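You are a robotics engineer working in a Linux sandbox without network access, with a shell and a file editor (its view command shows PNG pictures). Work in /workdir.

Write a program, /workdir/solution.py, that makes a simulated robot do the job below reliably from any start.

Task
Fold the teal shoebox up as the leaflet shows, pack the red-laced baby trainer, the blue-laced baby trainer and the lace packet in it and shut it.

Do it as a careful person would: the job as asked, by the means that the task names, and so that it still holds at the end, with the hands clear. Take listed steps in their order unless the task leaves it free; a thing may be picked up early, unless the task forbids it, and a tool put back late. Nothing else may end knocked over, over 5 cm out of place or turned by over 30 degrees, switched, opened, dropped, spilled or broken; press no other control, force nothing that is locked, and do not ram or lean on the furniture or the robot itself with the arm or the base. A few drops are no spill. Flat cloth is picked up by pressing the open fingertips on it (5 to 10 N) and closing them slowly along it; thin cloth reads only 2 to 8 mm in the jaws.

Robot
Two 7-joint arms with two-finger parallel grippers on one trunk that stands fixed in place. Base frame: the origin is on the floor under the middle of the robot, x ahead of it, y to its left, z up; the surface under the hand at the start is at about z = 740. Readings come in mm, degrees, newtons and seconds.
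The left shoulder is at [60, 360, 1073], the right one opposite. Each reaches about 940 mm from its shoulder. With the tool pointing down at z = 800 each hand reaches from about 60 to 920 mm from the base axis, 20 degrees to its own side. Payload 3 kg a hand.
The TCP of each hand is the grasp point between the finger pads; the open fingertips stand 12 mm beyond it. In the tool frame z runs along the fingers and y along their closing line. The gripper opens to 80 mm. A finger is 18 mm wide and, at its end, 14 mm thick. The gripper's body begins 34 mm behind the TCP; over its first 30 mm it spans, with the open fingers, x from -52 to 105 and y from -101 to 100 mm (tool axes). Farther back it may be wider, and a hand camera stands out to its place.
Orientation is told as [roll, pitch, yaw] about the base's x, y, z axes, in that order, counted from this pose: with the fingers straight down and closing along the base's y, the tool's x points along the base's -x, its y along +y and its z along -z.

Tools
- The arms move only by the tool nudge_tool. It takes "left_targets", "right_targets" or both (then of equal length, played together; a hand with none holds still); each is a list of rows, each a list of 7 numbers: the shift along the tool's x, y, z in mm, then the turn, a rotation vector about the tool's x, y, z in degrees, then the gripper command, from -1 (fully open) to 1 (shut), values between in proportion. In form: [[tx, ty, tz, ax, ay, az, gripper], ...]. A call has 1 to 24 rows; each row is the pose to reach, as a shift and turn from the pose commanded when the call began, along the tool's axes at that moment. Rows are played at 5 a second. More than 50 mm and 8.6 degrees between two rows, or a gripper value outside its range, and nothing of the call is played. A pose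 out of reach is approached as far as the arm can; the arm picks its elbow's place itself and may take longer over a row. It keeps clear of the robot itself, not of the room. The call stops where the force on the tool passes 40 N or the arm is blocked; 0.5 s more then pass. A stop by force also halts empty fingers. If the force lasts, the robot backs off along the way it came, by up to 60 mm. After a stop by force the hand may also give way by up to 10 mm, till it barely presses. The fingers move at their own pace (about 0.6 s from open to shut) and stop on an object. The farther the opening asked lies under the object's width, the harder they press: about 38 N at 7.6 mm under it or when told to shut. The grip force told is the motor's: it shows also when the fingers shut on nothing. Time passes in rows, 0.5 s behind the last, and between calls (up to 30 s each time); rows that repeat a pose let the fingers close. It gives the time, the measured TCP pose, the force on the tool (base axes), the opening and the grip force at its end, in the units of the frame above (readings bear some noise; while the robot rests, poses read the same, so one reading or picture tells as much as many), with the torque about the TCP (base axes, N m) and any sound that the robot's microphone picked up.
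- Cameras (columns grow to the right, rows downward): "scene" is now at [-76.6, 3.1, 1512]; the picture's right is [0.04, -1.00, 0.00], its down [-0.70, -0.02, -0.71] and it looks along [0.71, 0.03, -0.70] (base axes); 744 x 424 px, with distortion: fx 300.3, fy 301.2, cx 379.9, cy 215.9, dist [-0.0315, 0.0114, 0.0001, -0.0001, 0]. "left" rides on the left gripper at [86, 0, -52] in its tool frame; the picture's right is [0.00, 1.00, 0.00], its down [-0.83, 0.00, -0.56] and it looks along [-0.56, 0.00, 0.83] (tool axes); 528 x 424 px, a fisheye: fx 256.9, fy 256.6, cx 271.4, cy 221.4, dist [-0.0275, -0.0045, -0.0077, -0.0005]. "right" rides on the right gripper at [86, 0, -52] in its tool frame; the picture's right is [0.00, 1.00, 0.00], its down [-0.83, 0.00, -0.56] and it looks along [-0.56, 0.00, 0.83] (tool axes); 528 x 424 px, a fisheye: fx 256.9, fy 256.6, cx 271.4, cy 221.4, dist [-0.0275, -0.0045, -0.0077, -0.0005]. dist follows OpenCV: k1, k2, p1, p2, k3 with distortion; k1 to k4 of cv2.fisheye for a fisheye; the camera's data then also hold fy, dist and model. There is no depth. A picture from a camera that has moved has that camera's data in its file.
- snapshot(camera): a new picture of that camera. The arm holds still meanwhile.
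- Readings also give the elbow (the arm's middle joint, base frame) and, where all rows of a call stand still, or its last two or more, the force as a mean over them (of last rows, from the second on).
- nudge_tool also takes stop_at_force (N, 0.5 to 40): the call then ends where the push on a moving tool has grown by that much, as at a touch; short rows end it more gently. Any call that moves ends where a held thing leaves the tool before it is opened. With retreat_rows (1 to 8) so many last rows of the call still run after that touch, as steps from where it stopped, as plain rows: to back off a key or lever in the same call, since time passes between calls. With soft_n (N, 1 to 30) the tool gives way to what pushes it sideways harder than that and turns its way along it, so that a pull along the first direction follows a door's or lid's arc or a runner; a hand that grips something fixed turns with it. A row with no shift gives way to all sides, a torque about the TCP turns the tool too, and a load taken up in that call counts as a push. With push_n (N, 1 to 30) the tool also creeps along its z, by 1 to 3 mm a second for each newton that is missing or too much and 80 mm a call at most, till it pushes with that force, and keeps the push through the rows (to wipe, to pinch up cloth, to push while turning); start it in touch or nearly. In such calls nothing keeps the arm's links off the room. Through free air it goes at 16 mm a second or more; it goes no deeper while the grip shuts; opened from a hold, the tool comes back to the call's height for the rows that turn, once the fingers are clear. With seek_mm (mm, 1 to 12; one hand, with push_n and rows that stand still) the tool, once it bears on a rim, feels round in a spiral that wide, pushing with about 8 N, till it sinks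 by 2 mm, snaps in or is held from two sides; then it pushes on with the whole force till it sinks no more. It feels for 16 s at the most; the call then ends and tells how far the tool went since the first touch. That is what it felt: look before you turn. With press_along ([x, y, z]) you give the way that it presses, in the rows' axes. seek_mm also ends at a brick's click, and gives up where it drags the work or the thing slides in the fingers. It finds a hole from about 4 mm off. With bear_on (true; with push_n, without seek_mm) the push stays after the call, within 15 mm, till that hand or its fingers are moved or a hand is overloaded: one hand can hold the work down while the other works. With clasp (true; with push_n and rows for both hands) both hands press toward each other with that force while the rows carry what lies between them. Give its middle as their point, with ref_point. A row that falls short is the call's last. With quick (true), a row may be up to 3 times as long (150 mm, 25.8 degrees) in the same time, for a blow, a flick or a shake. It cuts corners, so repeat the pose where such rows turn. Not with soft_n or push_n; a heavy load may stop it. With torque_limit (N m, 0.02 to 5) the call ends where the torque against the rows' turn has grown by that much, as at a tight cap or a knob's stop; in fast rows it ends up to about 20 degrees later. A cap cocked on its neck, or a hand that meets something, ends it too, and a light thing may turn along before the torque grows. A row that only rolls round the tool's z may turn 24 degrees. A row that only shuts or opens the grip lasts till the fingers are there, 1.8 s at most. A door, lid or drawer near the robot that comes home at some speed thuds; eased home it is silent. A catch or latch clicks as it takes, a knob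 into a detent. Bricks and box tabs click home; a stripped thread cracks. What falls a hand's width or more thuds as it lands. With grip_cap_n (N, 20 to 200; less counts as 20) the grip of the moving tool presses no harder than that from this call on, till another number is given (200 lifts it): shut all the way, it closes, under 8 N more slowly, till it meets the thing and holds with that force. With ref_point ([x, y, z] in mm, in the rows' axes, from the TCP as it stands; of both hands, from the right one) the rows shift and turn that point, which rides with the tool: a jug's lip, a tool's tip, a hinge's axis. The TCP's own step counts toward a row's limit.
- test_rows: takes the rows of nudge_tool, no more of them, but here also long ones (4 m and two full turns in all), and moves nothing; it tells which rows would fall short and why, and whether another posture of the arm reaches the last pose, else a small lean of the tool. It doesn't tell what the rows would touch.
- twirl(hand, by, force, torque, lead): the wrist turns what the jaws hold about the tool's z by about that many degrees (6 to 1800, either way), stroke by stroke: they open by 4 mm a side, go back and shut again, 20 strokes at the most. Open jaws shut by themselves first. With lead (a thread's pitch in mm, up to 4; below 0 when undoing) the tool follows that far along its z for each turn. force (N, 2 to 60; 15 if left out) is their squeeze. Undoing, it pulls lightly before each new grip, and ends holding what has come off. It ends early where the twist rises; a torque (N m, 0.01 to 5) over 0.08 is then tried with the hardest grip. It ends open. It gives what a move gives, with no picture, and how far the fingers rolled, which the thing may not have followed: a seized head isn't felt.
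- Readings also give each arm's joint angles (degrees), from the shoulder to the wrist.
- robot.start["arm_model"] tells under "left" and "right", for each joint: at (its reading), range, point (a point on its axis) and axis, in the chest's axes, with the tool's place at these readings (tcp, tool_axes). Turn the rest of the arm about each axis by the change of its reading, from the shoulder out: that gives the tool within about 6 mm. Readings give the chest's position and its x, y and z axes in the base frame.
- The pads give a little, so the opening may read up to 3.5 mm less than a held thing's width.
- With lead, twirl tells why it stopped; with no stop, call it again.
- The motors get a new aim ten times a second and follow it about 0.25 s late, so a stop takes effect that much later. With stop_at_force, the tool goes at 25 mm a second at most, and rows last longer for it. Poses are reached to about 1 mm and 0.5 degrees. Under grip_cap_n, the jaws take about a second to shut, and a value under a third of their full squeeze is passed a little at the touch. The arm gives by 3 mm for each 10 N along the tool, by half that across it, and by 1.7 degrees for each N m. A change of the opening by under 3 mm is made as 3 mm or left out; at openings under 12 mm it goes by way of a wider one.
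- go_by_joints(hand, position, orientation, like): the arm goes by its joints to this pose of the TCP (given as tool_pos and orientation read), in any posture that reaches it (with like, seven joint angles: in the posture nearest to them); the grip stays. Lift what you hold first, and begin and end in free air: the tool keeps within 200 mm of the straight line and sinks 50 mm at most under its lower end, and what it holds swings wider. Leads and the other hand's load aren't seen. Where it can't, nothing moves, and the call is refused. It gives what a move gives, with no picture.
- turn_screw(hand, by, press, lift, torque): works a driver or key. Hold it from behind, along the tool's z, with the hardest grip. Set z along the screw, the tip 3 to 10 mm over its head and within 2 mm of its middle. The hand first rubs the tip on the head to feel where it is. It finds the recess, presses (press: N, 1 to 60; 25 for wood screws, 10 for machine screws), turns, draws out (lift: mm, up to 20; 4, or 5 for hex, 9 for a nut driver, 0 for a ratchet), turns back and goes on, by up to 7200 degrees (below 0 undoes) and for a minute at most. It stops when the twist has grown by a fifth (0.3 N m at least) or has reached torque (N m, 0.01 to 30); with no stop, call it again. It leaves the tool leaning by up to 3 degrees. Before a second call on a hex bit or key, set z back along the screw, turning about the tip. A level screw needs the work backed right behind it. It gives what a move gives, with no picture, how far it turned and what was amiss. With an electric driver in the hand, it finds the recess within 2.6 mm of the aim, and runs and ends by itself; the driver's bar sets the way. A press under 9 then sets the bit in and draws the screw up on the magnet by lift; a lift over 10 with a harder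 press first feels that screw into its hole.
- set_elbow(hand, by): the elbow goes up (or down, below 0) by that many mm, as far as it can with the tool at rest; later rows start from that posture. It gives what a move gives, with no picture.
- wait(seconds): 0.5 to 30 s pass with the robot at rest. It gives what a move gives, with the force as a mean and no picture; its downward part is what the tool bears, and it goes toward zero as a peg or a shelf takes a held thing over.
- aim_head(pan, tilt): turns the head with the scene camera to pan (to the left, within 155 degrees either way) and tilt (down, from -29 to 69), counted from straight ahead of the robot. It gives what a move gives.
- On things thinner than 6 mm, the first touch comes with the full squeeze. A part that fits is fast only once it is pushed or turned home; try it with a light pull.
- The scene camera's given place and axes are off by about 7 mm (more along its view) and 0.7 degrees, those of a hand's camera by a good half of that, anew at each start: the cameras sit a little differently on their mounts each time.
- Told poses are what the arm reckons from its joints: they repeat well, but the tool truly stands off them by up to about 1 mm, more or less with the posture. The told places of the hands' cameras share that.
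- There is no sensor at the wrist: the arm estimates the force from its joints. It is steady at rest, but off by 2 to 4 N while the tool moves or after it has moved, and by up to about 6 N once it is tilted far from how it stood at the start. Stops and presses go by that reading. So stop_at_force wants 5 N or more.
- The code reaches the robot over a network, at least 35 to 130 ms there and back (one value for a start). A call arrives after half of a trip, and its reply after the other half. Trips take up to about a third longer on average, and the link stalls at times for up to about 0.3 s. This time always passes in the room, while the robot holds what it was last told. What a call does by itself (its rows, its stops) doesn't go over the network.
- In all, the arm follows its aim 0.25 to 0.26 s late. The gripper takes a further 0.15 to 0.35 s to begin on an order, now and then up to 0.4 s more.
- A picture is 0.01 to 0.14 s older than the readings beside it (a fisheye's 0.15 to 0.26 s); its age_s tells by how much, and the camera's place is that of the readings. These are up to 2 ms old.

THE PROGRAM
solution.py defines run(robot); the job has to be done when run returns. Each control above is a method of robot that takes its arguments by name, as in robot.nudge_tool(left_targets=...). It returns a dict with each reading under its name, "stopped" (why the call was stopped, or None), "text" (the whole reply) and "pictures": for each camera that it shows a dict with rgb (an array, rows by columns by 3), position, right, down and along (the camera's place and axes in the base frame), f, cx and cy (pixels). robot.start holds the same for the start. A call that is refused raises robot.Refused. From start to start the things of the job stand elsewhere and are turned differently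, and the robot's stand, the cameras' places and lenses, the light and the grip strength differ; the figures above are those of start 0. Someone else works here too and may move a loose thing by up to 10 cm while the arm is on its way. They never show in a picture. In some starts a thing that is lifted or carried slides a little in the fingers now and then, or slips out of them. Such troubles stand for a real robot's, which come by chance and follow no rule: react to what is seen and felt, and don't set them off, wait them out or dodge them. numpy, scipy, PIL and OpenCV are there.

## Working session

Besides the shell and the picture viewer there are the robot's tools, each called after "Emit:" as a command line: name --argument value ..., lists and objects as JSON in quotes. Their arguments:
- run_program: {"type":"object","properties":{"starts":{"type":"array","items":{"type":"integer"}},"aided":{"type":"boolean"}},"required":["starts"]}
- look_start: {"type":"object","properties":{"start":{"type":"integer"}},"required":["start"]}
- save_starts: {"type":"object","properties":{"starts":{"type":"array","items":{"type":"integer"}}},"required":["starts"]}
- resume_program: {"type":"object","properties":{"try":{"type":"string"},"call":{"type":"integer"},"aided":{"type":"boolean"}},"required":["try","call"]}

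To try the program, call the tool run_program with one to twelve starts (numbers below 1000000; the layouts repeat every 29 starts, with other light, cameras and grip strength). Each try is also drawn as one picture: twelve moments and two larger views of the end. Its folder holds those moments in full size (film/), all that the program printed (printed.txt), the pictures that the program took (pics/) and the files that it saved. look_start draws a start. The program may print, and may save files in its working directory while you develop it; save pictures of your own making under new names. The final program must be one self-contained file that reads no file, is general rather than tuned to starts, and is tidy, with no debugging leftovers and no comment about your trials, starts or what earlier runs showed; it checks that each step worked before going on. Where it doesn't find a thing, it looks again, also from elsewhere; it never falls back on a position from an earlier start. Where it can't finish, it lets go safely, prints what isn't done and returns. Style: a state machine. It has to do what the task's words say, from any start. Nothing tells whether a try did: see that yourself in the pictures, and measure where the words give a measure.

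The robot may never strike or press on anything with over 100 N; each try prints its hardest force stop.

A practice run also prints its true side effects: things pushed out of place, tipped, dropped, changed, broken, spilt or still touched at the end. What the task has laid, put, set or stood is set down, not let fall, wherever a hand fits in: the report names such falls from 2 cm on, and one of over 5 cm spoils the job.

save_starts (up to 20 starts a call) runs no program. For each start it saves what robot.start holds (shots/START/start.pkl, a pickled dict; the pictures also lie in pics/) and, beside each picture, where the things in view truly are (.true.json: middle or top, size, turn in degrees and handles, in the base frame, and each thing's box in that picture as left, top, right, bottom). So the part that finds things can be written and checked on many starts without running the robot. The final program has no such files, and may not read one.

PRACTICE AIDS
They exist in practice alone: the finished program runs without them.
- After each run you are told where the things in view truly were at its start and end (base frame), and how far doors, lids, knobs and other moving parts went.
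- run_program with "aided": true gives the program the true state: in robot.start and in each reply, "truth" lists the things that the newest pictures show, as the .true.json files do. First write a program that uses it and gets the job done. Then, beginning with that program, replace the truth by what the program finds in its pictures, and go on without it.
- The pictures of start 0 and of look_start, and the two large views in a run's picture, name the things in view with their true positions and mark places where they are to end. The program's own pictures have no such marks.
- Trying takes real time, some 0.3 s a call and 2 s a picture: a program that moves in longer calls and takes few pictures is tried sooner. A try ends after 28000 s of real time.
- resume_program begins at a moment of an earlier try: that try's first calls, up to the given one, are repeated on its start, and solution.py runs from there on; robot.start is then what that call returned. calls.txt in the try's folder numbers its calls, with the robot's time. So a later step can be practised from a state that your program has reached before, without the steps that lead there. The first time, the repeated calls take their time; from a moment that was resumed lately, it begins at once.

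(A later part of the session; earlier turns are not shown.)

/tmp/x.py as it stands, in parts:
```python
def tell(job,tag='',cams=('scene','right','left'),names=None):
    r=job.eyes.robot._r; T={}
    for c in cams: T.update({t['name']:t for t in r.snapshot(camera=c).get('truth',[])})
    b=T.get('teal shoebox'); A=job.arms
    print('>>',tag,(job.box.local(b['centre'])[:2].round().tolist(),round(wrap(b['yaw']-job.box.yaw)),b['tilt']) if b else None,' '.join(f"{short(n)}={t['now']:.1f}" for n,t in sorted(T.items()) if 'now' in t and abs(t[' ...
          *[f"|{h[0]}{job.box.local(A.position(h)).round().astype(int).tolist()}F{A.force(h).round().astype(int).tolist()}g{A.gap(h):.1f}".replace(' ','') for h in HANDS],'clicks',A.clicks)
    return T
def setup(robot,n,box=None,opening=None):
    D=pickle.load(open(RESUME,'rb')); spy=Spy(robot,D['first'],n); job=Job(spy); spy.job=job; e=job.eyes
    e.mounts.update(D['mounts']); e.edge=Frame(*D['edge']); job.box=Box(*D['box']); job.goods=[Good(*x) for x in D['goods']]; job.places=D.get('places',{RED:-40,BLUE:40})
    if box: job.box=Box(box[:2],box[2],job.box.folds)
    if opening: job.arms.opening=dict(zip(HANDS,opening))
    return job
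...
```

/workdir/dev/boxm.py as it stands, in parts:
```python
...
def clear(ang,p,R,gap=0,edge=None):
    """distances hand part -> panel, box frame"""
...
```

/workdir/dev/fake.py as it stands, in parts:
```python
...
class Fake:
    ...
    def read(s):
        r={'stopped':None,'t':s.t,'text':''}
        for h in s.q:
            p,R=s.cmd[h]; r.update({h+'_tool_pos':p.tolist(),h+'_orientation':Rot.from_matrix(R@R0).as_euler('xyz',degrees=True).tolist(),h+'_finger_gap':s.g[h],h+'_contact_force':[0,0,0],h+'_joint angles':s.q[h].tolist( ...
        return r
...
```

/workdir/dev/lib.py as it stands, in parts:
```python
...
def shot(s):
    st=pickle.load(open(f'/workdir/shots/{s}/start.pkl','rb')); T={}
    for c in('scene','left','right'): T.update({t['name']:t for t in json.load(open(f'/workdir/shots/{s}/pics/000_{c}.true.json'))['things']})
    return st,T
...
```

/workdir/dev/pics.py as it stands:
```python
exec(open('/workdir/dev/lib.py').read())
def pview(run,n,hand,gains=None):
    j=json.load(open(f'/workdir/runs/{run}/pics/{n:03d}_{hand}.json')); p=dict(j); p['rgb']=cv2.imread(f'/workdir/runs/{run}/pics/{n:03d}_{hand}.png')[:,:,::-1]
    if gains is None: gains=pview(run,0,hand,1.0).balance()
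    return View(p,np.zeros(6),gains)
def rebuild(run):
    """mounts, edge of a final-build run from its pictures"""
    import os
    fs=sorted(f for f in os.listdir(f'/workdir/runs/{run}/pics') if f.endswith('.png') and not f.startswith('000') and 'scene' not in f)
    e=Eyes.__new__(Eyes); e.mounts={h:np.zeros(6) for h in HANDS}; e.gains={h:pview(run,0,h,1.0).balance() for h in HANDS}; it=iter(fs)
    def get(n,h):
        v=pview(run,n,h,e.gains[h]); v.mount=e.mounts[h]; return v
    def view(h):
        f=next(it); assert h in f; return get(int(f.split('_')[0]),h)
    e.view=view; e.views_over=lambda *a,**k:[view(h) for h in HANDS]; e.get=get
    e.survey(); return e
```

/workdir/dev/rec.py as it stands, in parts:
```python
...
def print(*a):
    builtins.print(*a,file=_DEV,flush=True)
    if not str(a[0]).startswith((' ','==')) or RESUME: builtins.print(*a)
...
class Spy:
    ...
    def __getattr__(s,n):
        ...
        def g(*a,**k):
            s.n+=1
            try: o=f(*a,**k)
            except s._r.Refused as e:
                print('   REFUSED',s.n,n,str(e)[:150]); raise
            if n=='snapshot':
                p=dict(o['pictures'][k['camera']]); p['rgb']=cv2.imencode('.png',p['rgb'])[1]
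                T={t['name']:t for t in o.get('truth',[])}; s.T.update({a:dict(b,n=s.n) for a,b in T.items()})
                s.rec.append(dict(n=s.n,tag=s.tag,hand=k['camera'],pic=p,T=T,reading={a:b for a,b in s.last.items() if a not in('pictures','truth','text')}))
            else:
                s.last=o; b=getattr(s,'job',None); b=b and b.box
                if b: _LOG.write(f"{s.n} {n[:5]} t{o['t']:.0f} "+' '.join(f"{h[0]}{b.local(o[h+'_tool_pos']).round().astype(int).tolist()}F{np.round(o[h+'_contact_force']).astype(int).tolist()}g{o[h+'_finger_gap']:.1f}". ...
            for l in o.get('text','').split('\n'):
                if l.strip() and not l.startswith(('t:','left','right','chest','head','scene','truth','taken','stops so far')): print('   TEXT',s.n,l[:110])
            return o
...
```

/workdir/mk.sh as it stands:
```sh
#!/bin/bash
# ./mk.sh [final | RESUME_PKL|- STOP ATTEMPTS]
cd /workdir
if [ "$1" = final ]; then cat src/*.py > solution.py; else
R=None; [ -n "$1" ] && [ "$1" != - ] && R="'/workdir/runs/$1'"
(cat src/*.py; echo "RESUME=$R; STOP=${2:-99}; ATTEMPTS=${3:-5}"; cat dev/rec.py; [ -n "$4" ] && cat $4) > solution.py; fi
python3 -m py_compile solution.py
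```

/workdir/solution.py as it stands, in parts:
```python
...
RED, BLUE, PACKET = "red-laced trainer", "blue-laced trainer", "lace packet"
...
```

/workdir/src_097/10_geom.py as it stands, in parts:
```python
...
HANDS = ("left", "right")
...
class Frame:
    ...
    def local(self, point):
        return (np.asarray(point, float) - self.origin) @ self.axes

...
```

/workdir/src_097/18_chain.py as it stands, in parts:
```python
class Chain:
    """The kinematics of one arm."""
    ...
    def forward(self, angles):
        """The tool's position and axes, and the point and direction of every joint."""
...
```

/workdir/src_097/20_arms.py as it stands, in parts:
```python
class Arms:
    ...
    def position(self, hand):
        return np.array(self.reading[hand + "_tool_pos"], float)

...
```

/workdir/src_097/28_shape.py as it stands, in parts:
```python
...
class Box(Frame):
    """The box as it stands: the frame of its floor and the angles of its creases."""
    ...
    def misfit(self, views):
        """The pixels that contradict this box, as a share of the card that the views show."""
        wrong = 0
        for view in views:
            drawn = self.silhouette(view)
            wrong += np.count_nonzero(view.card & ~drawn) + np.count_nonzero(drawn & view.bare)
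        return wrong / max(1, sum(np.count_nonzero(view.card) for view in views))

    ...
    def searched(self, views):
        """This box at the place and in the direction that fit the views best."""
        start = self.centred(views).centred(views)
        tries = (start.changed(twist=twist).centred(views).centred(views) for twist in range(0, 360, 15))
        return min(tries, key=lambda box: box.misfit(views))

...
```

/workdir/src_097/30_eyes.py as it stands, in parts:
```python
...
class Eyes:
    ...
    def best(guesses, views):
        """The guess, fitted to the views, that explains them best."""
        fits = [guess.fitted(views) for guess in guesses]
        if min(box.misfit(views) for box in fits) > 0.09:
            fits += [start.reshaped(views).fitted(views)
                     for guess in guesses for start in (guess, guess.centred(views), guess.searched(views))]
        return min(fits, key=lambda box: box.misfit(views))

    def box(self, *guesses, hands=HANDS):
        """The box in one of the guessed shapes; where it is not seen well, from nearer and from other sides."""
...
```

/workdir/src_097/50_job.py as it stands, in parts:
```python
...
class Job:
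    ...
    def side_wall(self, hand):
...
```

View /workdir/runs/098_start1044/film.png

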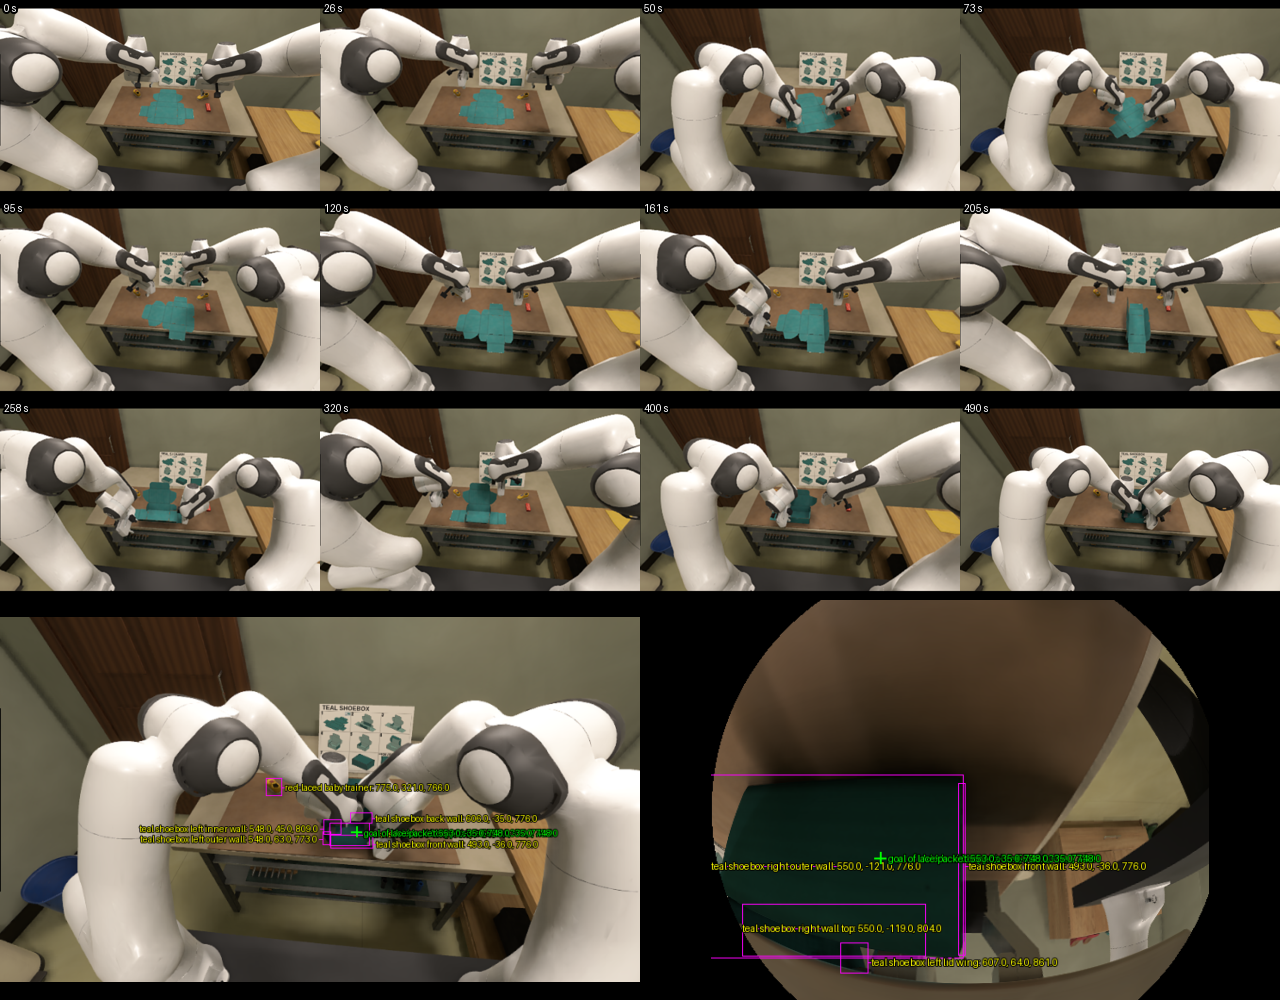

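```bash
cd /workdir && cat dev/rec.py; cat dev/mkstate.py; cat dev/lib.py; sed -n 195,275p runs/098_start1044/calls.txt | tr '\n' ';' | sed 's/nudge_tool/n/g'; ls runs/098_start1044/pics/*.png | tail -12
```

```text
# ---- dev layer
import pickle, os
_S={'teal shoebox ':'', 'left ':'L','right ':'R','front ear':'fe','back ear':'be','lid wing':'wing','outer wall':'out','inner wall':'in','wall top':'top',' wall':'',' flap':''}
def short(n):
    for a,b in _S.items(): n=n.replace(a,b)
    return n
GN={RED:'red-laced baby trainer',BLUE:'blue-laced baby trainer',PACKET:'lace packet'}
_LOG=open('log.txt','w'); _DEV=open('dev.txt','w')
import builtins
def print(*a):
    builtins.print(*a,file=_DEV,flush=True)
    if not str(a[0]).startswith((' ','==')) or RESUME: builtins.print(*a)
def _wait(self, seconds=0.5): self.reading = self.robot.wait(seconds=seconds)
Arms.wait=_wait
class Spy:
    def __init__(s,r,first=None,n=0):
        s._r=r; s.start=dict(r.start); s.n=n; s.rec=[]; s.T={}; s.tag=''; s.last=r.start; s.job=None
        if first: s.start['arm_model']=first['arm_model']; s.start['pictures']=first['pictures']
    def __getattr__(s,n):
        f=getattr(s._r,n)
        if n=='Refused': return f
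        def g(*a,**k):
            s.n+=1
            try: o=f(*a,**k)
            except s._r.Refused as e:
                print('   REFUSED',s.n,n,str(e)[:150]); raise
            if n=='snapshot':
                p=dict(o['pictures'][k['camera']]); p['rgb']=cv2.imencode('.png',p['rgb'])[1]
                T={t['name']:t for t in o.get('truth',[])}; s.T.update({a:dict(b,n=s.n) for a,b in T.items()})
                s.rec.append(dict(n=s.n,tag=s.tag,hand=k['camera'],pic=p,T=T,reading={a:b for a,b in s.last.items() if a not in('pictures','truth','text')}))
            else:
                s.last=o; b=getattr(s,'job',None); b=b and b.box
                if b: _LOG.write(f"{s.n} {n[:5]} t{o['t']:.0f} "+' '.join(f"{h[0]}{b.local(o[h+'_tool_pos']).round().astype(int).tolist()}F{np.round(o[h+'_contact_force']).astype(int).tolist()}g{o[h+'_finger_gap']:.1f}".replace(' ','') for h in HANDS if n!='nudge_tool' or h+'_targets' in k or np.abs(o[h+'_contact_force']).max()>6)+(' STOP' if o['stopped'] else '')+'\n'); _LOG.flush()
            for l in o.get('text','').split('\n'):
                if l.strip() and not l.startswith(('t:','left','right','chest','head','scene','truth','taken','stops so far')): print('   TEXT',s.n,l[:110])
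            return o
        return g
    def fresh(s,k=3): return {a:b for a,b in s.T.items() if b['n']>s.n-k}
def _wrap(cls,name,after):
    f=getattr(cls,name)
    def g(s,*a,**k):
        o=f(s,*a,**k); after(s,o,*a,**k); return o
    setattr(cls,name,g)
def _box(s,b,*a,**k):
    T=s.robot.fresh(); t=T.get('teal shoebox'); F={short(n):x['now'] for n,x in T.items() if 'now' in x}
    s.robot.rec[-1]['box']=(b.origin,b.yaw,b.folds)
    print('  box',s.robot.n,b.origin[:2].round(),round(b.yaw,1),('err',(b.origin[:2]-t['centre'][:2]).round(1).tolist(),round(wrap(b.yaw-t['yaw']),1)) if t else '','m%.3f'%_M[0],
          ' '.join(f"{n}={v:.0f}"+(f"/{F[n]:.0f}" if n in F else '') for n,v in b.folds.items() if v!=90 or abs(F.get(n,90)-90)>7))
_M=[0]
_best=Eyes.best
def _best2(guesses,views):
    b=_best(guesses,views); _M[0]=b.misfit(views); return b
Eyes.best=staticmethod(_best2)
_wrap(Eyes,'box',_box)
def _good(s,g,*a,**k):
    for g in (g if isinstance(g,list) else [g]):
        if g is None: print('  good None'); continue
        t=s.robot.fresh().get(GN.get(g.name))
        print('  good',s.robot.n,str(g.name)[:4],g.origin[:2].round(),round(g.yaw),g.lie,'m%.1f'%g.misfit,('err',g.local([*t['centre']])[:2].round(1).tolist(),round(wrap(g.yaw-t['yaw'],180)),t['tilt']) if t else '')
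_wrap(Eyes,'again',_good); _wrap(Eyes,'goods',_good)
_corners=Load.corners
def _held(s):
    try: return _corners(s)
    finally:
        r=s.eyes.robot; A=s.eyes.arms; t=r.fresh(1).get(GN[s.good.name]); r.rec[-1]['held']=s.good.name
        if hasattr(s,'sag'):
            c=s.slid(s.hull,s.sag,s.tilt)@DOWN.T
            print('  held',r.n,'mid %.1f sag %.1f tilt %.1f'%((c[:,1].min()+c[:,1].max())/2,s.sag,s.tilt),'bias',s.bias.round().tolist(),'gap',A.gap(s.hand),('true',((np.array(t['centre'])-A.position(s.hand))@A.axes(s.hand)@DOWN.T).round(1).tolist(),t['tilt']) if t else '')
Load.corners=_held
def _packed(s,o,name,box):
    T=s.robot.fresh(3); t=T.get(GN[name])
    print('  at_box',name[:4],None if o is None else o.round().astype(int).tolist(),t and (box.local(t['centre']).round().astype(int).tolist(),round(wrap(t['yaw']-box.yaw)),t['tilt']))
_wrap(Eyes,'at_box',_packed)
_stroke=Moves.stroke; _K=[0]; _L=[]
def _stroke2(s,box,goal,edge):
    _K[0]+=1; _L.append((box(HUB)[:2].round().astype(int).tolist(),round(box.yaw))); return _stroke(s,box,goal,edge)
Moves.stroke=_stroke2
def _state(i,name,act):
    def g(job):
        r=job.eyes.robot; r.job=job; r.tag=name; job.arms.wait(); e=job.eyes
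        pickle.dump(dict(i=i,n=r.n,first={k:r.start[k] for k in('arm_model','pictures')},mounts=e.mounts,edge=e.edge and (e.edge.origin,e.edge.yaw),box=job.box and (job.box.origin,job.box.yaw,job.box.folds),goods=[(x.name,x.origin,x.yaw,x.lie) for x in job.goods],places=job.places,aims=job.aims,clicks=job.arms.clicks),open(f'state_{r.n}.pkl','wb'))
        print('==',i,name,'call',r.n,'t%.0f'%job.arms.reading['t'],'strokes %d %s'%(_K[0],_L) if i==2 else '',('edge',e.edge.origin[0].round(1),round(e.edge.yaw,1),[(t['centre'][0]-220,t['yaw']+90) for t in [r.T.get('packing kit board')] if t],[m.round(1).tolist() for m in e.mounts.values()]) if i==1 else '')
        try: act(job)
        except Trouble:
            A=job.arms; print('  TROUBLE at',r.n,*[(h[0],job.box and job.box.local(A.position(h)).round().tolist(),A.force(h).round().tolist(),A.gap(h),np.round(A.reading[h+'_joint angles']).astype(int).tolist()) for h in HANDS]); raise
        if i==STOP: raise SystemExit
    return name,g
STATES[:]=[_state(i,*s) for i,s in enumerate(STATES)]
_run=run; _init=Job.__init__
def run(robot):
    D=pickle.load(open(RESUME,'rb')) if RESUME else None
    spy=Spy(robot,D and D['first'],D['n'] if D else 0)
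    if D:
        del STATES[:D['i']]
        def init(job,r):
            _init(job,r); e=job.eyes; e.mounts.update(D['mounts']); e.edge=Frame(*D['edge']); job.box=Box(*D['box']); job.goods=[Good(*x) for x in D['goods']]; job.places=D.get('places',{RED:-40,BLUE:40}); job.aims=D.get('aims',{}); job.arms.clicks=D.get('clicks',0)
            job.arms.opening={h:80 if job.arms.gap(h)>78 else job.arms.gap(h) for h in HANDS}
            if 7<=D['i']<=10: job.look()
        Job.__init__=init
    try: _run(spy)
    except SystemExit: pass
    finally: pickle.dump(spy.rec,open('rec.pkl','wb'))
import sys,pickle,numpy as np
src,i,n=sys.argv[1],int(sys.argv[2]),int(sys.argv[3]); D=pickle.load(open('/workdir/runs/'+src,'rb')); D['i']=i; D['n']=n
if len(sys.argv)>4: x,y,a=map(float,sys.argv[4:7]); D['box']=(np.array([x,y,746.]),a,D['box'][2])
pickle.dump(D,open('/workdir/runs/'+src.split('/')[0]+f'/state_{n}.pkl','wb'))
import glob,pickle,json,time,sys
exec(''.join(open(f).read() for f in sorted(glob.glob('/workdir/src/*.py'))))
def shot(s):
    st=pickle.load(open(f'/workdir/shots/{s}/start.pkl','rb')); T={}
    for c in('scene','left','right'): T.update({t['name']:t for t in json.load(open(f'/workdir/shots/{s}/pics/000_{c}.true.json'))['things']})
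    return st,T
def put(rgb,name='/tmp/v.png'): cv2.imwrite(name,np.ascontiguousarray(np.clip(rgb,0,255).astype(np.uint8)[:,:,::-1]))
def grid(ims,n):
    ims=ims+[ims[0]*0]*(-len(ims)%n); return np.vstack([np.hstack(ims[i:i+n]) for i in range(0,len(ims),n)])
def startview(st,h):
    p=st['pictures'][h]; return View(p,np.zeros(6),View(p,np.zeros(6)).balance())
def recs(run): return pickle.load(open(f'/workdir/runs/{run}/rec.pkl','rb'))
def state(run):
    return pickle.load(open(sorted(glob.glob(f'/workdir/runs/{run}/state_*.pkl'),key=lambda p:int(p.split('_')[-1][:-4]))[-1],'rb'))
def rview(r,D):
    p=dict(r['pic']); p['rgb']=cv2.imdecode(p['rgb'],1); h=r['hand']
    return View(p,D['mounts'][h],View(D['first']['pictures'][h],np.zeros(6)).balance())
def overlay(v,b,n=''):
    im=np.clip(v.rgb*1.3,0,255).astype(np.uint8).copy()
    if b:
        d=b.silhouette(v); im[v.card&~d]=(255,0,255); im[d&v.vivid&~v.teal]=(255,255,0)
    cv2.putText(im,str(n),(5,20),0,0.7,(255,255,255),2); return im
195 340.0 s n;196 342.8 s n;197 345.4 s go_by_joints;198 346.7 s n;199 348.2 s n;200 351.2 s n;201 353.8 s n;202 359.1 s n;203 363.3 s n;204 367.8 s n;205 370.7 s n;206 373.3 s n;207 375.8 s n;208 377.0 s n;209 377.8 s n;210 378.5 s n;211 379.3 s n;212 380.7 s n;213 382.0 s n;214 383.2 s n;215 383.9 s n;216 384.7 s n;217 385.4 s n;218 386.2 s n;219 387.9 s n;220 389.5 s n;221 390.6 s n;222 391.5 s n;223 392.2 s n;224 393.0 s n;225 393.8 s n;226 394.5 s n;227 395.3 s n;228 396.0 s n;229 397.6 s n;230 400.2 s n;231 403.8 s n;232 405.9 s go_by_joints;233 407.2 s n;234 409.2 s go_by_joints;235 410.6 s n;236 410.7 s snapshot;237 410.8 s snapshot;238 412.2 s n;239 413.9 s go_by_joints;240 415.3 s n;241 417.2 s n;242 418.8 s n;243 421.5 s n;244 425.7 s n;245 429.2 s n;246 431.4 s go_by_joints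;247 432.7 s n;248 434.8 s go_by_joints;249 436.3 s n;250 436.4 s snapshot;251 436.4 s snapshot;252 438.2 s go_by_joints;253 439.5 s n;254 441.5 s n;255 443.0 s n;256 445.8 s n;257 448.0 s go_by_joints;258 448.8 s n;259 450.5 s n;260 453.4 s n;261 456.8 s n;262 462.1 s n;263 466.3 s n;264 470.8 s n;265 473.0 s n;266 476.1 s n;267 476.8 s n;268 477.9 s n;269 481.2 s n;270 482.6 s n;271 483.9 s n;272 485.3 s n;273 486.7 s n;274 488.1 s n;275 489.5 s n;runs/098_start1044/pics/158_left.png
runs/098_start1044/pics/159_right.png
runs/098_start1044/pics/174_left.png
runs/098_start1044/pics/175_right.png
runs/098_start1044/pics/199_left.png
runs/098_start1044/pics/200_right.png
runs/098_start1044/pics/223_left.png
runs/098_start1044/pics/224_right.png
runs/098_start1044/pics/277_left.png
runs/098_start1044/pics/278_right.png
runs/098_start1044/pics/292_left.png
runs/098_start1044/pics/293_right.png
```

Emit:
save_starts --starts '[1044,1049,1040,1034,1045]'

```text
shots/1044: start.pkl, pics/000_scene.true.json, pics/000_right.true.json, pics/000_left.true.json
shots/1049: start.pkl, pics/000_scene.true.json, pics/000_right.true.json, pics/000_left.true.json
shots/1040: start.pkl, pics/000_scene.true.json, pics/000_right.true.json, pics/000_left.true.json
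shots/1034: start.pkl, pics/000_scene.true.json, pics/000_right.true.json, pics/000_left.true.json
shots/1045: start.pkl, pics/000_scene.true.json, pics/000_right.true.json, pics/000_left.true.json
```

```bash
cd /workdir && cat src/30_eyes.py | head -110; sed -n 165,260p runs/098_start1049/calls.txt | tr '\n' ';' | sed 's/nudge_tool/n/g; s/ s / /g'; ls runs/098_start1049/pics/*.png | xargs -n1 basename | tr '\n' ' '
```

```text
def front_edge(views):
    """The frame of the board's front edge: where, going ahead, the brown begins."""
    ahead, aside = np.meshgrid(np.arange(280.0, 580), np.arange(-300.0, 301, 10))
    step = np.r_[-np.ones(8), 0, np.ones(8)] / 8
    points = []
    for view in views:
        pixels = view.project(np.dstack([ahead, aside, np.full(ahead.shape, BOARD)]))
        plain = view.sample(~(view.teal | view.red | view.yellow) & (view.rgb.sum(2) > 40), pixels) > 0.99
        plain = cv2.erode(np.uint8(plain), np.ones((1, 25)), borderValue=0)
        rise = cv2.filter2D(view.sample(view.brownness, pixels), -1, step[None]) * plain
        points += [(ahead[row, line.argmax()], aside[row, 0]) for row, line in enumerate(rise) if line.max() > 0.04]
    if len(points) < 30:
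        raise Trouble("the board's edge is not to be seen")
    x, y = np.array(points).T
    start = np.array([max(x, key=lambda each: np.sum(abs(x - each) < 5)), 0.0])
    at, yaw = settle(lambda line: line[0] - np.radians(line[1]) * y - x, start, start, np.array([20.0, 2]), 1.5, 8)
    return Frame((at, 0, BOARD), yaw)


class Eyes:
    """Finds the box and the goods with the two hand cameras."""

    def __init__(self, robot, arms):
        self.robot, self.arms = robot, arms
        self.mounts = {hand: np.zeros(6) for hand in HANDS}
        self.gains = {hand: View(robot.start["pictures"][hand], self.mounts[hand]).balance() for hand in HANDS}
        self.edge = None
        self.last = []

    def view(self, hand):
        return View(self.robot.snapshot(camera=hand)["pictures"][hand], self.mounts[hand], self.gains[hand])

    def views_over(self, point, aside=140, camera=0, hands=HANDS):
        """Pictures from high over both sides of a point, the cameras outward (0) or turned to the robot (-90)."""
        arms, frame = self.arms, Frame((np.clip(point[0], 420, 680), np.clip(point[1], -160, 160), BOARD), -90)
        ways = {hand: frame.side(hand).way((aside, 0, 265), attitude(camera), 80) for hand in hands}
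        for hand in sorted(hands, key=lambda hand: frame.side(hand).axes[:, 0] @ (arms.aim[hand][0] - ways[hand].position)):
            if arms.miss(hand, (ways[hand].position, ways[hand].axes)) > 1 or arms.opening[hand] < 80:
                arms.swing(hand, ways[hand], (20, 5, 0, 135, 10, 45, -60 - camera))
        return [self.view(hand) for hand in hands]

    def survey(self):
        """Find the flat blank, calibrate the cameras on it and find the board's edge."""
        for mount in self.mounts.values():
            mount[:] = 0
        views = [self.view(hand) for hand in HANDS]
        box = Box((560, 0), 0).searched(views).fitted(views)
        middle = box(HUB) if box.misfit(views) < 0.4 else (560, 0)
        pairs = [self.views_over((min(middle[0], 600), middle[1]), camera=camera) for camera in (-70, 70, 0)]
        views = sum(pairs, [])
        box = calibrate(box.searched(views).fitted(views), dict(zip(HANDS, zip(*pairs))))
        if box.misfit(views) > 0.08:
            raise Trouble("the flat blank is not to be seen")
        self.edge = front_edge(views)
        return box

    @staticmethod
    def best(guesses, views):
        """The guess, fitted to the views, that explains them best."""
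        fits = [guess.fitted(views) for guess in guesses]
        if min(box.misfit(views) for box in fits) > 0.09:
            fits += [start.reshaped(views).fitted(views)
                     for guess in guesses for start in (guess, guess.centred(views), guess.searched(views))]
        return min(fits, key=lambda box: box.misfit(views))

    def box(self, *guesses, hands=HANDS):
        """The box in one of the guessed shapes; where it is not seen well, from nearer and from other sides."""
        middle = guesses[0].middle()
        for aside, camera in ((140, 0), (140, 0), (170, -60), (170, 50)):
            views = self.last = self.views_over(middle, aside, camera, hands)
            box = self.best(guesses, views)
            moved, middle = np.linalg.norm(box.middle() - middle), box.middle()
            if box.misfit(views) < 0.25 and moved < 50:
                return box
        raise Trouble("the box is not to be seen in the shape it should have")

    def over_table(self, view):
        """The patches that lie over the board, or, if it is clear what they show, on the table beside it."""
        return [patch for patch in patches(view)
                if np.all(abs(self.edge.local(view.ground(patch.pixels.mean(0), 15))[:2] - (235, 0))
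                          < ((235, 520) if patch.name else (215, 420)))]

    def on_board(self, view):
        """The goods that a view shows on the board."""
        return [good for good in (patch.good(view) for patch in self.over_table(view)) if good.misfit < 4]

    def goods(self, aside=290, ahead=150, camera=-90):
        """The goods on the board, each as the nearer camera sees it."""
        seen = [(np.linalg.norm(view.place()[0] - good.origin) * (1 + good.misfit), good)
                for view in self.views_over(self.edge((ahead, 0, 0)), aside, camera) for good in self.on_board(view)]
        found = []
        for _, good in sorted(seen, key=lambda pair: pair[0]):
            if all(np.linalg.norm(good.origin - other.origin) > 35 for other in found):
                found.append(good)
        return found

    def again(self, hand, good):
        """The same thing as that hand's camera sees it now, or None."""
        seen = [each for each in self.on_board(self.view(hand))
                if each.name in aliases(good.name) and np.linalg.norm(each.origin - good.origin) < 150]
        return min(seen, key=lambda each: np.linalg.norm(each.origin - good.origin), default=None)

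    def at_box(self, name, box):
        """The thing's front and back part (box frame), if the last look showed it in or on the box, else None."""
        parts = []
        for view in self.last:
            near = [patch for patch in self.over_table(view)
                    if np.all(abs(box.local(view.ground(patch.pixels.mean(0), 45))[:2]) < (125, 95))]
165 285.2 n;166 288.2 n;167 290.3 n;168 294.2 n;169 296.2 n;170 298.9 go_by_joints;171 300.2 n;172 302.1 go_by_joints;173 303.4 n;174 303.4 snapshot;175 303.6 snapshot;176 306.5 go_by_joints;177 307.4 n;178 309.2 go_by_joints;179 310.5 n;180 312.7 n;181 313.5 n;182 314.3 n;183 319.0 n;184 324.0 n;185 329.4 n;186 332.0 n;187 335.0 n;188 337.1 n;189 341.1 n;190 343.1 n;191 345.8 go_by_joints;192 347.1 n;193 349.0 go_by_joints;194 350.3 n;195 350.4 snapshot;196 350.5 snapshot;197 352.4 n;198 354.2 go_by_joints;199 355.4 n;200 357.4 n;201 359.0 n;202 361.8 n;203 364.8 n;204 367.6 n;205 369.3 go_by_joints;206 370.6 n;207 372.4 go_by_joints;208 374.0 n;209 374.1 snapshot;210 374.2 snapshot;211 376.1 go_by_joints;212 377.4 n;213 379.4 n;214 381.0 n;215 383.8 n;216 385.8 go_by_joints;217 387.4 n;218 391.2 n;219 394.0 n;220 396.6 go_by_joints;221 397.9 n;222 399.5 n;223 402.5 n;224 405.1 n;225 410.5 n;226 414.7 n;227 419.3 n;228 421.5 n;229 424.2 n;230 426.5 n;231 428.1 n;232 429.3 n;233 430.1 n;234 431.5 n;235 432.9 n;236 434.1 n;237 435.1 n;238 435.9 n;239 436.9 n;240 437.7 n;241 438.5 n;242 439.3 n;243 440.1 n;244 441.7 n;245 443.5 n;246 444.8 n;247 446.1 n;248 446.9 n;249 447.7 n;250 448.5 n;251 449.3 n;252 451.1 n;253 453.6 n;254 455.7 n;255 456.5 n;256 457.3 n;257 458.1 n;258 458.9 n;259 459.7 n;260 460.4 n;000_left.png 000_right.png 000_scene.png 001_left.png 002_right.png 008_left.png 009_right.png 015_left.png 016_right.png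 023_left.png 024_right.png 030_left.png 031_right.png 037_left.png 038_right.png 044_left.png 045_right.png 050_left.png 051_right.png 056_left.png 058_right.png 063_left.png 064_right.png 069_left.png 071_right.png 076_left.png 077_right.png 083_left.png 084_right.png 089_left.png 090_right.png 095_left.png 096_right.png 101_left.png 102_right.png 107_left.png 108_right.png 113_left.png 114_right.png 120_left.png 121_right.png 140_left.png 141_right.png 169_left.png 170_right.png 185_left.png 186_right.png 209_left.png 211_right.png 233_left.png 234_right.png 248_left.png 249_right.png 345_left.png 346_right.png 375_left.png 376_right.png 405_left.png 406_right.png 435_left.png 436_right.png 465_left.png 466_right.png 494_left.png 495_right.png 
```

```bash
cd /workdir && cat src/15_box.py | head -70 && cat > dev/fromfinal.py <<'E'
# python3 dev/fromfinal.py RUN STATE_I CALL_OF_SECOND_SNAPSHOT   (state pkl for a final-build run)
exec(open('/workdir/dev/pics.py').read())
import os
run,i,n=sys.argv[1],int(sys.argv[2]),int(sys.argv[3]); s=int(run.split('start')[1]); st,T=shot(s)
calls=[l.split() for l in open(f'/workdir/runs/{run}/calls.txt')]; snaps=[int(c[0]) for c in calls if c[-1]=='snapshot']
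fs=sorted((f for f in os.listdir(f'/workdir/runs/{run}/pics') if f.endswith('.png') and not f.startswith('000')),key=lambda f:int(f.split('_')[0]))
pic=dict(zip(snaps,fs)); e=rebuild(run)
views=[e.get(int(pic[k].split('_')[0]),pic[k].split('_')[1][:-4]) for k in (n-1,n)]
F={}
if i>=2: F.update(front=65)
if i>=3: F.update(back=84,lid=2,tuck=8)
if i>=4: F.update(Lfe=88,Lbe=86,front=60,back=70)
if i>=5: F.update(Rfe=88,Rbe=86,front=65,back=75)
for k,c in ((6,'R'),(7,'L')):
    if i>=k: F.update({'front':90,'back':89,**{c+x:90 for x in('fe','be','out','top','in')}})
b=e.best([Box((520,0),-90,F).searched(views)],views); b=e.best([Box(b.origin,b.yaw,F)],views); print(b.origin,b.yaw,{k:round(v) for k,v in b.folds.items()},b.misfit(views))
goods=[(k,np.array([*T[v]['centre'][:2],746.]),T[v]['yaw'],(0,0)) for k,v in {RED:'red-laced baby trainer',BLUE:'blue-laced baby trainer',PACKET:'lace packet'}.items() if v in T]
pickle.dump(dict(i=i,n=n,first={k:st[k] for k in('arm_model','pictures')},mounts=e.mounts,edge=(e.edge.origin,e.edge.yaw),box=(b.origin,b.yaw,b.folds),goods=goods,places={},aims={},clicks=0),open(f'/workdir/runs/{run}/state_{n}.pkl','wb'))
E
python3 dev/fromfinal.py 098_start1044 6 251; python3 dev/fromfinal.py 098_start1049 5 210
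```

```text
def mirrored(outline):
    return [(-u, v) for u, v in outline][::-1]


def box_panels():
    """name: (parent, point on the crease, its axis, outline), flat, u to the right and v to the lid."""
    ear = [(83, 57.5), (136, 57.5), (136, 95), (112, 109), (83, 111)]
    panels = {
        "base": (None, None, None, [(-85.5, -56), (85.5, -56), (85.5, 56), (-85.5, 56)]),
        "front": ("base", (0, -56), (-1, 0),
                  [(-83, -113), (-10, -113), (-7, -106), (0, -103), (7, -106), (10, -113), (83, -113),
                   (83, -56), (-83, -56)]),
        "back": ("base", (0, 56), (1, 0), [(-83, 56), (83, 56), (83, 113), (-83, 113)]),
        "lid": ("back", (0, 113), (1, 0),
                [(-78.5, 113), (78.5, 113), (78.5, 218), (73.5, 222.5), (-73.5, 222.5), (-78.5, 218)]),
        "tuck": ("lid", (0, 222.5), (1, 0),
                 [(-73.5, 222.5), (73.5, 222.5), (73, 255), (67, 269), (54, 275), (-54, 275), (-67, 269), (-73, 255)]),
    }
    for side, sign in (("R", 1), ("L", -1)):
        for name, parent, crease, outline in (
                ("fe", "front", 83, [(u, -v) for u, v in ear][::-1]),
                ("be", "back", 83, ear),
                ("out", "base", 85.5, [(85.5, -56), (142.5, -56), (142.5, 56), (85.5, 56)]),
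                ("top", side + "out", 142.5, [(142.5, -54), (147.7, -54), (147.7, 54), (142.5, 54)]),
                ("in", side + "top", 147.7, [(147.7, -54), (204, -51), (204, 51), (147.7, 54)]),
                ("wing", "lid", 78.5,
                 [(78.5, 114), (88, 116), (100, 124), (112, 137), (127, 162), (127, 200), (78.5, 218)])):
            panels[side + name] = (parent, (crease * sign, 0), (0, -sign), outline if sign > 0 else mirrored(outline))
    return panels


PANELS = box_panels()


def placements(folds):
    """Rotation and shift of every panel for the given crease angles."""
    placed = {"base": (np.eye(3), np.zeros(3))}
    for name, (parent, point, axis, _) in PANELS.items():
        if parent:
            bend, point = turn((*axis, 0), folds.get(name, 0.0)), np.array([*point, CARD / 2])
            axes, shift = placed[parent]
            placed[name] = (axes @ bend, axes @ (point - bend @ point) + shift)
    return placed


def spot(folds, name, u, v, w=0.0):
    """Where the point (u, v, w) of a panel lies, and the normal of the panel's inner face."""
    axes, shift = placements(folds)[name]
    return axes @ np.array([u, v, w], float) + shift, axes[:, 2]


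def blend(first, second, share):
    twist = Rotation.from_matrix(first.T @ second).as_rotvec()
    return first @ Rotation.from_rotvec(twist * np.clip(share, 0, 1)).as_matrix()
[547.8322076  -39.57062764 746.        ] -89.99008727655568 {'front': 90, 'back': 88, 'lid': 2, 'tuck': 8, 'Lfe': 92, 'Lbe': 87, 'Rfe': 90, 'Rbe': 90, 'Rout': 90, 'Rtop': 90, 'Rin': 90} 0.027246814218645204
[492.95063826  98.58113557 746.        ] -90.21724736665149 {'front': 64, 'back': 68, 'lid': 20, 'tuck': 15, 'Lfe': 95, 'Lbe': 87, 'Rfe': 95, 'Rbe': 85} 0.01941217450245712
```

```bash
cd /workdir; cat > /tmp/e.py <<'E'
def run(robot):
    job=setup(robot,251); A=job.arms
    mv=A.move
    def f(*a,**o):
        try: return mv(*a,**o)
        finally: print('>>',job.eyes.robot.n,*[f"|{h[0]}{job.box.local(A.position(h)).round().astype(int).tolist()}{np.round(A.reading[h+'_joint angles']).astype(int).tolist()}".replace(' ','') for h in HANDS])
    A.move=f
    try: job.side_wall('left')
    except Trouble as t: print('T',t)
    tell(job)
E
cat dev/trace.py /tmp/e.py > /tmp/x.py; ./mk.sh 098_start1044/state_251.pkl 99 1 /tmp/x.py
```

```text
(no output)
```

Emit:
resume_program --try "098_start1044" --call 251 --aided true

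```text
start 1044: the program ran to its end; ended at 495 s after 31 calls; force stops 0; side effects: none; picture: runs/100_start1044/film.png
truly, at the start (base frame, mm): teal shoebox middle [587.0, 46.0, 747.0], turned -89.0 degrees; red-laced baby trainer middle [774.0, 321.0, 766.0], turned -49.0 degrees; teal shoebox inside top [591.0, 46.0, 748.0], turned -89.0 degrees; blue-laced baby trainer middle [774.0, -246.0, 766.0], turned 23.0 degrees; lace packet middle [658.0, -275.0, 755.0], turned 89.0 degrees; teal shoebox left wall top middle [585.0, 191.0, 747.0], turned to -0.0 degrees (shut 90.0, open 0.0); teal shoebox left outer wall middle [585.0, 160.0, 747.0], turned to 0.0 degrees (shut 90.0, open 0.0); teal shoebox left inner wall middle [584.0, 221.0, 747.0], turned to -0.0 degrees (shut 90.0, open 0.0); teal shoebox left front ear middle [503.0, 152.0, 747.0], turned to -0.0 degrees (shut 90.0, open 0.0); teal shoebox right inner wall middle [590.0, -130.0, 747.0], turned to -0.0 degrees (shut 90.0, open 0.0); teal shoebox right wall top middle [590.0, -100.0, 747.0], turned to -0.0 degrees (shut 90.0, open 0.0); teal shoebox left back ear middle [668.0, 155.0, 747.0], turned to 0.0 degrees (shut 90.0, open 0.0); teal shoebox right front ear middle [506.0, -64.0, 747.0], turned to -0.0 degrees (shut 90.0, open 0.0); teal shoebox right outer wall middle [589.0, -69.0, 747.0], turned to 0.0 degrees (shut 90.0, open 0.0); teal shoebox front wall middle [503.0, 44.0, 747.0], turned to 0.0 degrees (shut 90.0, open 0.0); teal shoebox back wall middle [672.0, 47.0, 747.0], turned to -0.0 degrees (shut 90.0, open 0.0)
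truly, at the end (base frame, mm): teal shoebox middle [547.0, -39.0, 747.0], turned -90.0 degrees; red-laced baby trainer middle [775.0, 321.0, 766.0], turned -49.0 degrees; teal shoebox inside top [551.0, -39.0, 748.0], turned -90.0 degrees; blue-laced baby trainer middle [775.0, -245.0, 766.0], turned 23.0 degrees; lace packet middle [659.0, -275.0, 755.0], turned 89.0 degrees; teal shoebox left lid wing middle [602.0, 59.0, 861.0], turned to 0.0 degrees (shut 90.0, open 0.0); teal shoebox tuck flap middle [597.0, -39.0, 939.0], turned to 8.0 degrees (shut 90.0, open 0.0); teal shoebox right lid wing middle [602.0, -138.0, 861.0], turned to 1.4 degrees (shut 90.0, open 0.0); teal shoebox lid middle [602.0, -39.0, 859.0], turned to 2.1 degrees (shut 90.0, open 0.0); teal shoebox left wall top middle [547.0, 44.0, 804.0], turned to 88.3 degrees (shut 90.0, open 0.0); teal shoebox right wall top middle [547.0, -123.0, 804.0], turned to 87.4 degrees (shut 90.0, open 0.0); teal shoebox left outer wall middle [547.0, 47.0, 776.0], turned to 89.5 degrees (shut 90.0, open 0.0); teal shoebox left inner wall middle [547.0, 41.0, 776.0], turned to 91.0 degrees (shut 90.0, open 0.0); teal shoebox right outer wall middle [547.0, -126.0, 776.0], turned to 89.5 degrees (shut 90.0, open 0.0); teal shoebox right inner wall middle [547.0, -120.0, 776.0], turned to 91.9 degrees (shut 90.0, open 0.0); teal shoebox back wall middle [603.0, -39.0, 776.0], turned to 89.2 degrees (shut 90.0, open 0.0)
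truly, parts that move: teal shoebox left wall top turns from 90 (shut) to 0 (open) degrees: -0 at the start, -0.1 to 103.7 on the way, 88.3 at the end; teal shoebox left outer wall turns from 90 (shut) to 0 (open) degrees: 0 at the start, -3.3 to 90.5 on the way, 89.5 at the end; teal shoebox left inner wall turns from 90 (shut) to 0 (open) degrees: -0 at the start, -0 to 97.4 on the way, 91 at the end; teal shoebox left front ear turns from 90 (shut) to 0 (open) degrees: -0 at the start, -0 to 172 on the way, 89.5 at the end; teal shoebox right inner wall turns from 90 (shut) to 0 (open) degrees: -0 at the start, -0 to 107.9 on the way, 91.9 at the end; teal shoebox right wall top turns from 90 (shut) to 0 (open) degrees: -0 at the start, -0.1 to 87.4 on the way, 87.4 at the end; teal shoebox left back ear turns from 90 (shut) to 0 (open) degrees: 0 at the start, -29.4 to 163.7 on the way, 89.5 at the end; teal shoebox right front ear turns from 90 (shut) to 0 (open) degrees: -0 at the start, -0 to 172 on the way, 89.5 at the end
>> 253 |l[-139,2,265][24,5,4,122,0,53,-62] |r[55,-116,243][38,-13,-6,150,38,34,-89]
>> 254 |l[-139,2,265][24,5,4,122,0,53,-62] |r[54,-72,83][38,17,-6,139,70,25,-122]
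>> 255 |l[-139,2,265][24,5,4,122,0,53,-62] |r[54,-70,63][37,20,-5,137,74,24,-126]
>> 256 |l[-139,3,265][24,5,4,122,0,54,-62] |r[54,-56,43][36,25,-4,134,75,25,-128]
>> 258 |l[-244,0,163][-21,11,32,136,50,39,-31] |r[55,-56,43][36,25,-4,134,75,25,-128]
>> 259 |l[-244,0,163][-21,11,32,136,50,39,-31] |r[63,-56,48][31,24,-4,134,86,33,-142]
>> 260 |l[-164,0,56][-12,32,34,130,54,20,-34] |r[63,-56,48][31,24,-4,134,86,33,-142]
>> 261 |l[-159,0,60][-12,31,34,130,54,20,-34] |r[55,-57,43][37,25,-5,134,76,25,-128]
>> 262 |l[-27,0,111][3,30,33,122,47,18,-13] |r[55,-56,43][37,25,-5,134,75,25,-128]
>> 263 |l[-213,0,71][-9,24,28,134,39,21,-21] |r[54,-56,43][37,25,-5,134,75,25,-128]
>> 264 |l[-80,0,76][6,30,26,126,33,17,-4] |r[55,-56,43][37,25,-5,134,75,25,-128]
>> 265 |l[-74,0,40][26,33,7,122,18,20,15] |r[54,-56,43][37,25,-5,134,75,25,-128]
>> 266 |l[-79,0,29][36,34,-3,119,10,25,26] |r[54,-56,43][37,25,-5,133,75,25,-128]
   TEXT 267 stopped in row 3 (left hand): the held thing left the tool; the commanded pose is now the measured one
>> 268 |l[-83,0,29][37,34,-4,119,5,27,30] |r[54,-56,43][37,25,-5,134,75,25,-128]
>> 269 |l[-83,0,26][37,35,-4,118,5,27,30] |r[54,-56,43][37,25,-5,134,75,25,-128]
   TEXT 270 heard: click, click
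>> 270 |l[-83,0,26][37,35,-4,118,5,27,30] |r[54,-56,43][37,25,-5,134,75,25,-128]
>> 271 |l[-83,0,26][37,35,-4,118,5,27,30] |r[54,-56,43][37,25,-5,134,75,25,-128]
>> 272 |l[-240,-40,200][20,-2,0,141,0,40,-10] |r[54,-56,43][37,25,-5,134,75,25,-128]
>> 273 |l[-240,-40,200][20,-2,0,141,0,40,-10] |r[201,-90,190][35,-10,-19,152,-5,37,-69]
>> 275 |l[-240,-40,200][20,-2,0,141,0,40,-10] |r[140,0,265][23,-1,-3,129,0,52,-70]
>> 277 |l[-141,0,265][23,5,5,122,0,53,-62] |r[140,0,265][23,-1,-3,129,0,52,-70]
  box 279 [549. -39.] -90.6 ('err', [1.5, -0.4], -0.6) m0.026 back=90 lid=2/2 tuck=7/8
>>  ([-0.0, -2.0], 1, 0) back=89.2 Lin=91.0 Lout=89.5 Ltop=88.3 Rin=91.9 Rout=89.5 Rtop=87.4 tuck=8.0 |l[-141,-2,265]F[0,-1,2]g79.9 |r[140,1,265]F[0,0,2]g79.9 clicks 2
```

```bash
cd /workdir && cat > dev/clear.py <<'E'
exec(open('/workdir/dev/lib.py').read())
def chains(s):
    st,T=shot(s); return {h:Chain(st['arm_model'][h],np.array(st['chest position'])) for h in HANDS}
def links(ch,q):
    p,a,P,D=ch.forward(np.array(q,float)); return p,a,P,D
def segd(a,b,c,d):
    t=np.linspace(0,1,30)[:,None]; A=a+(b-a)*t; B=c+(d-c)*t; return np.linalg.norm(A[:,None]-B[None],axis=2).min()
E
python3 - <<'E'
exec(open('/workdir/dev/clear.py').read())
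C=chains(1044); np.set_printoptions(suppress=True,precision=2,linewidth=150)
for h,q in (('left',[37,34,-4,119,5,27,30]),('right',[37,25,-5,134,75,25,-128])):
    p,a,P,D=links(C[h],q); print(h,p.round()); print(np.c_[P.round(),D])
print(C['left'].limits)
E
python3 - <<'E'
import cv2,glob
im=cv2.imread(sorted(glob.glob('/workdir/runs/098_start1044/film/*.png'))[-1]); H,W=im.shape[:2]; print(H,W)
cv2.imwrite('/tmp/v.png',cv2.resize(im[int(H*.15):int(H*.75),int(W*.25):int(W*.8)],None,fx=2.5,fy=2.5,interpolation=cv2.INTER_CUBIC))
E
```

```text
left [549.  46. 778.]
[[  60.    360.   1073.      0.      0.     -1.  ]
 [  60.    360.   1073.      0.6     0.8     0.  ]
 [ 201.    254.   1335.     -0.45    0.34   -0.83]
 [ 259.    217.   1289.      0.55    0.83    0.04]
 [ 472.     89.    985.     -0.4     0.22    0.89]
 [ 472.     89.    985.      0.49    0.87   -0.  ]
 [ 549.     46.    878.     -0.      0.      1.  ]]
right [485. -93. 786.]
[[  60.   -360.   1073.      0.      0.      1.  ]
 [  60.   -360.   1073.     -0.6     0.8     0.  ]
 [ 167.   -280.   1359.      0.34    0.25    0.91]
 [ 230.   -241.   1325.     -0.54    0.84   -0.04]
 [ 418.   -135.    996.      0.32    0.16   -0.93]
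 [ 418.   -135.    996.      0.61    0.71    0.34]
 [ 486.   -137.    876.     -0.01    0.44   -0.9 ]]
[[-164.  -99. -164.    6. -164.  -33. -209.]
 [ 164.   99.  164.  174.  164.  179.  119.]]
400 640
```

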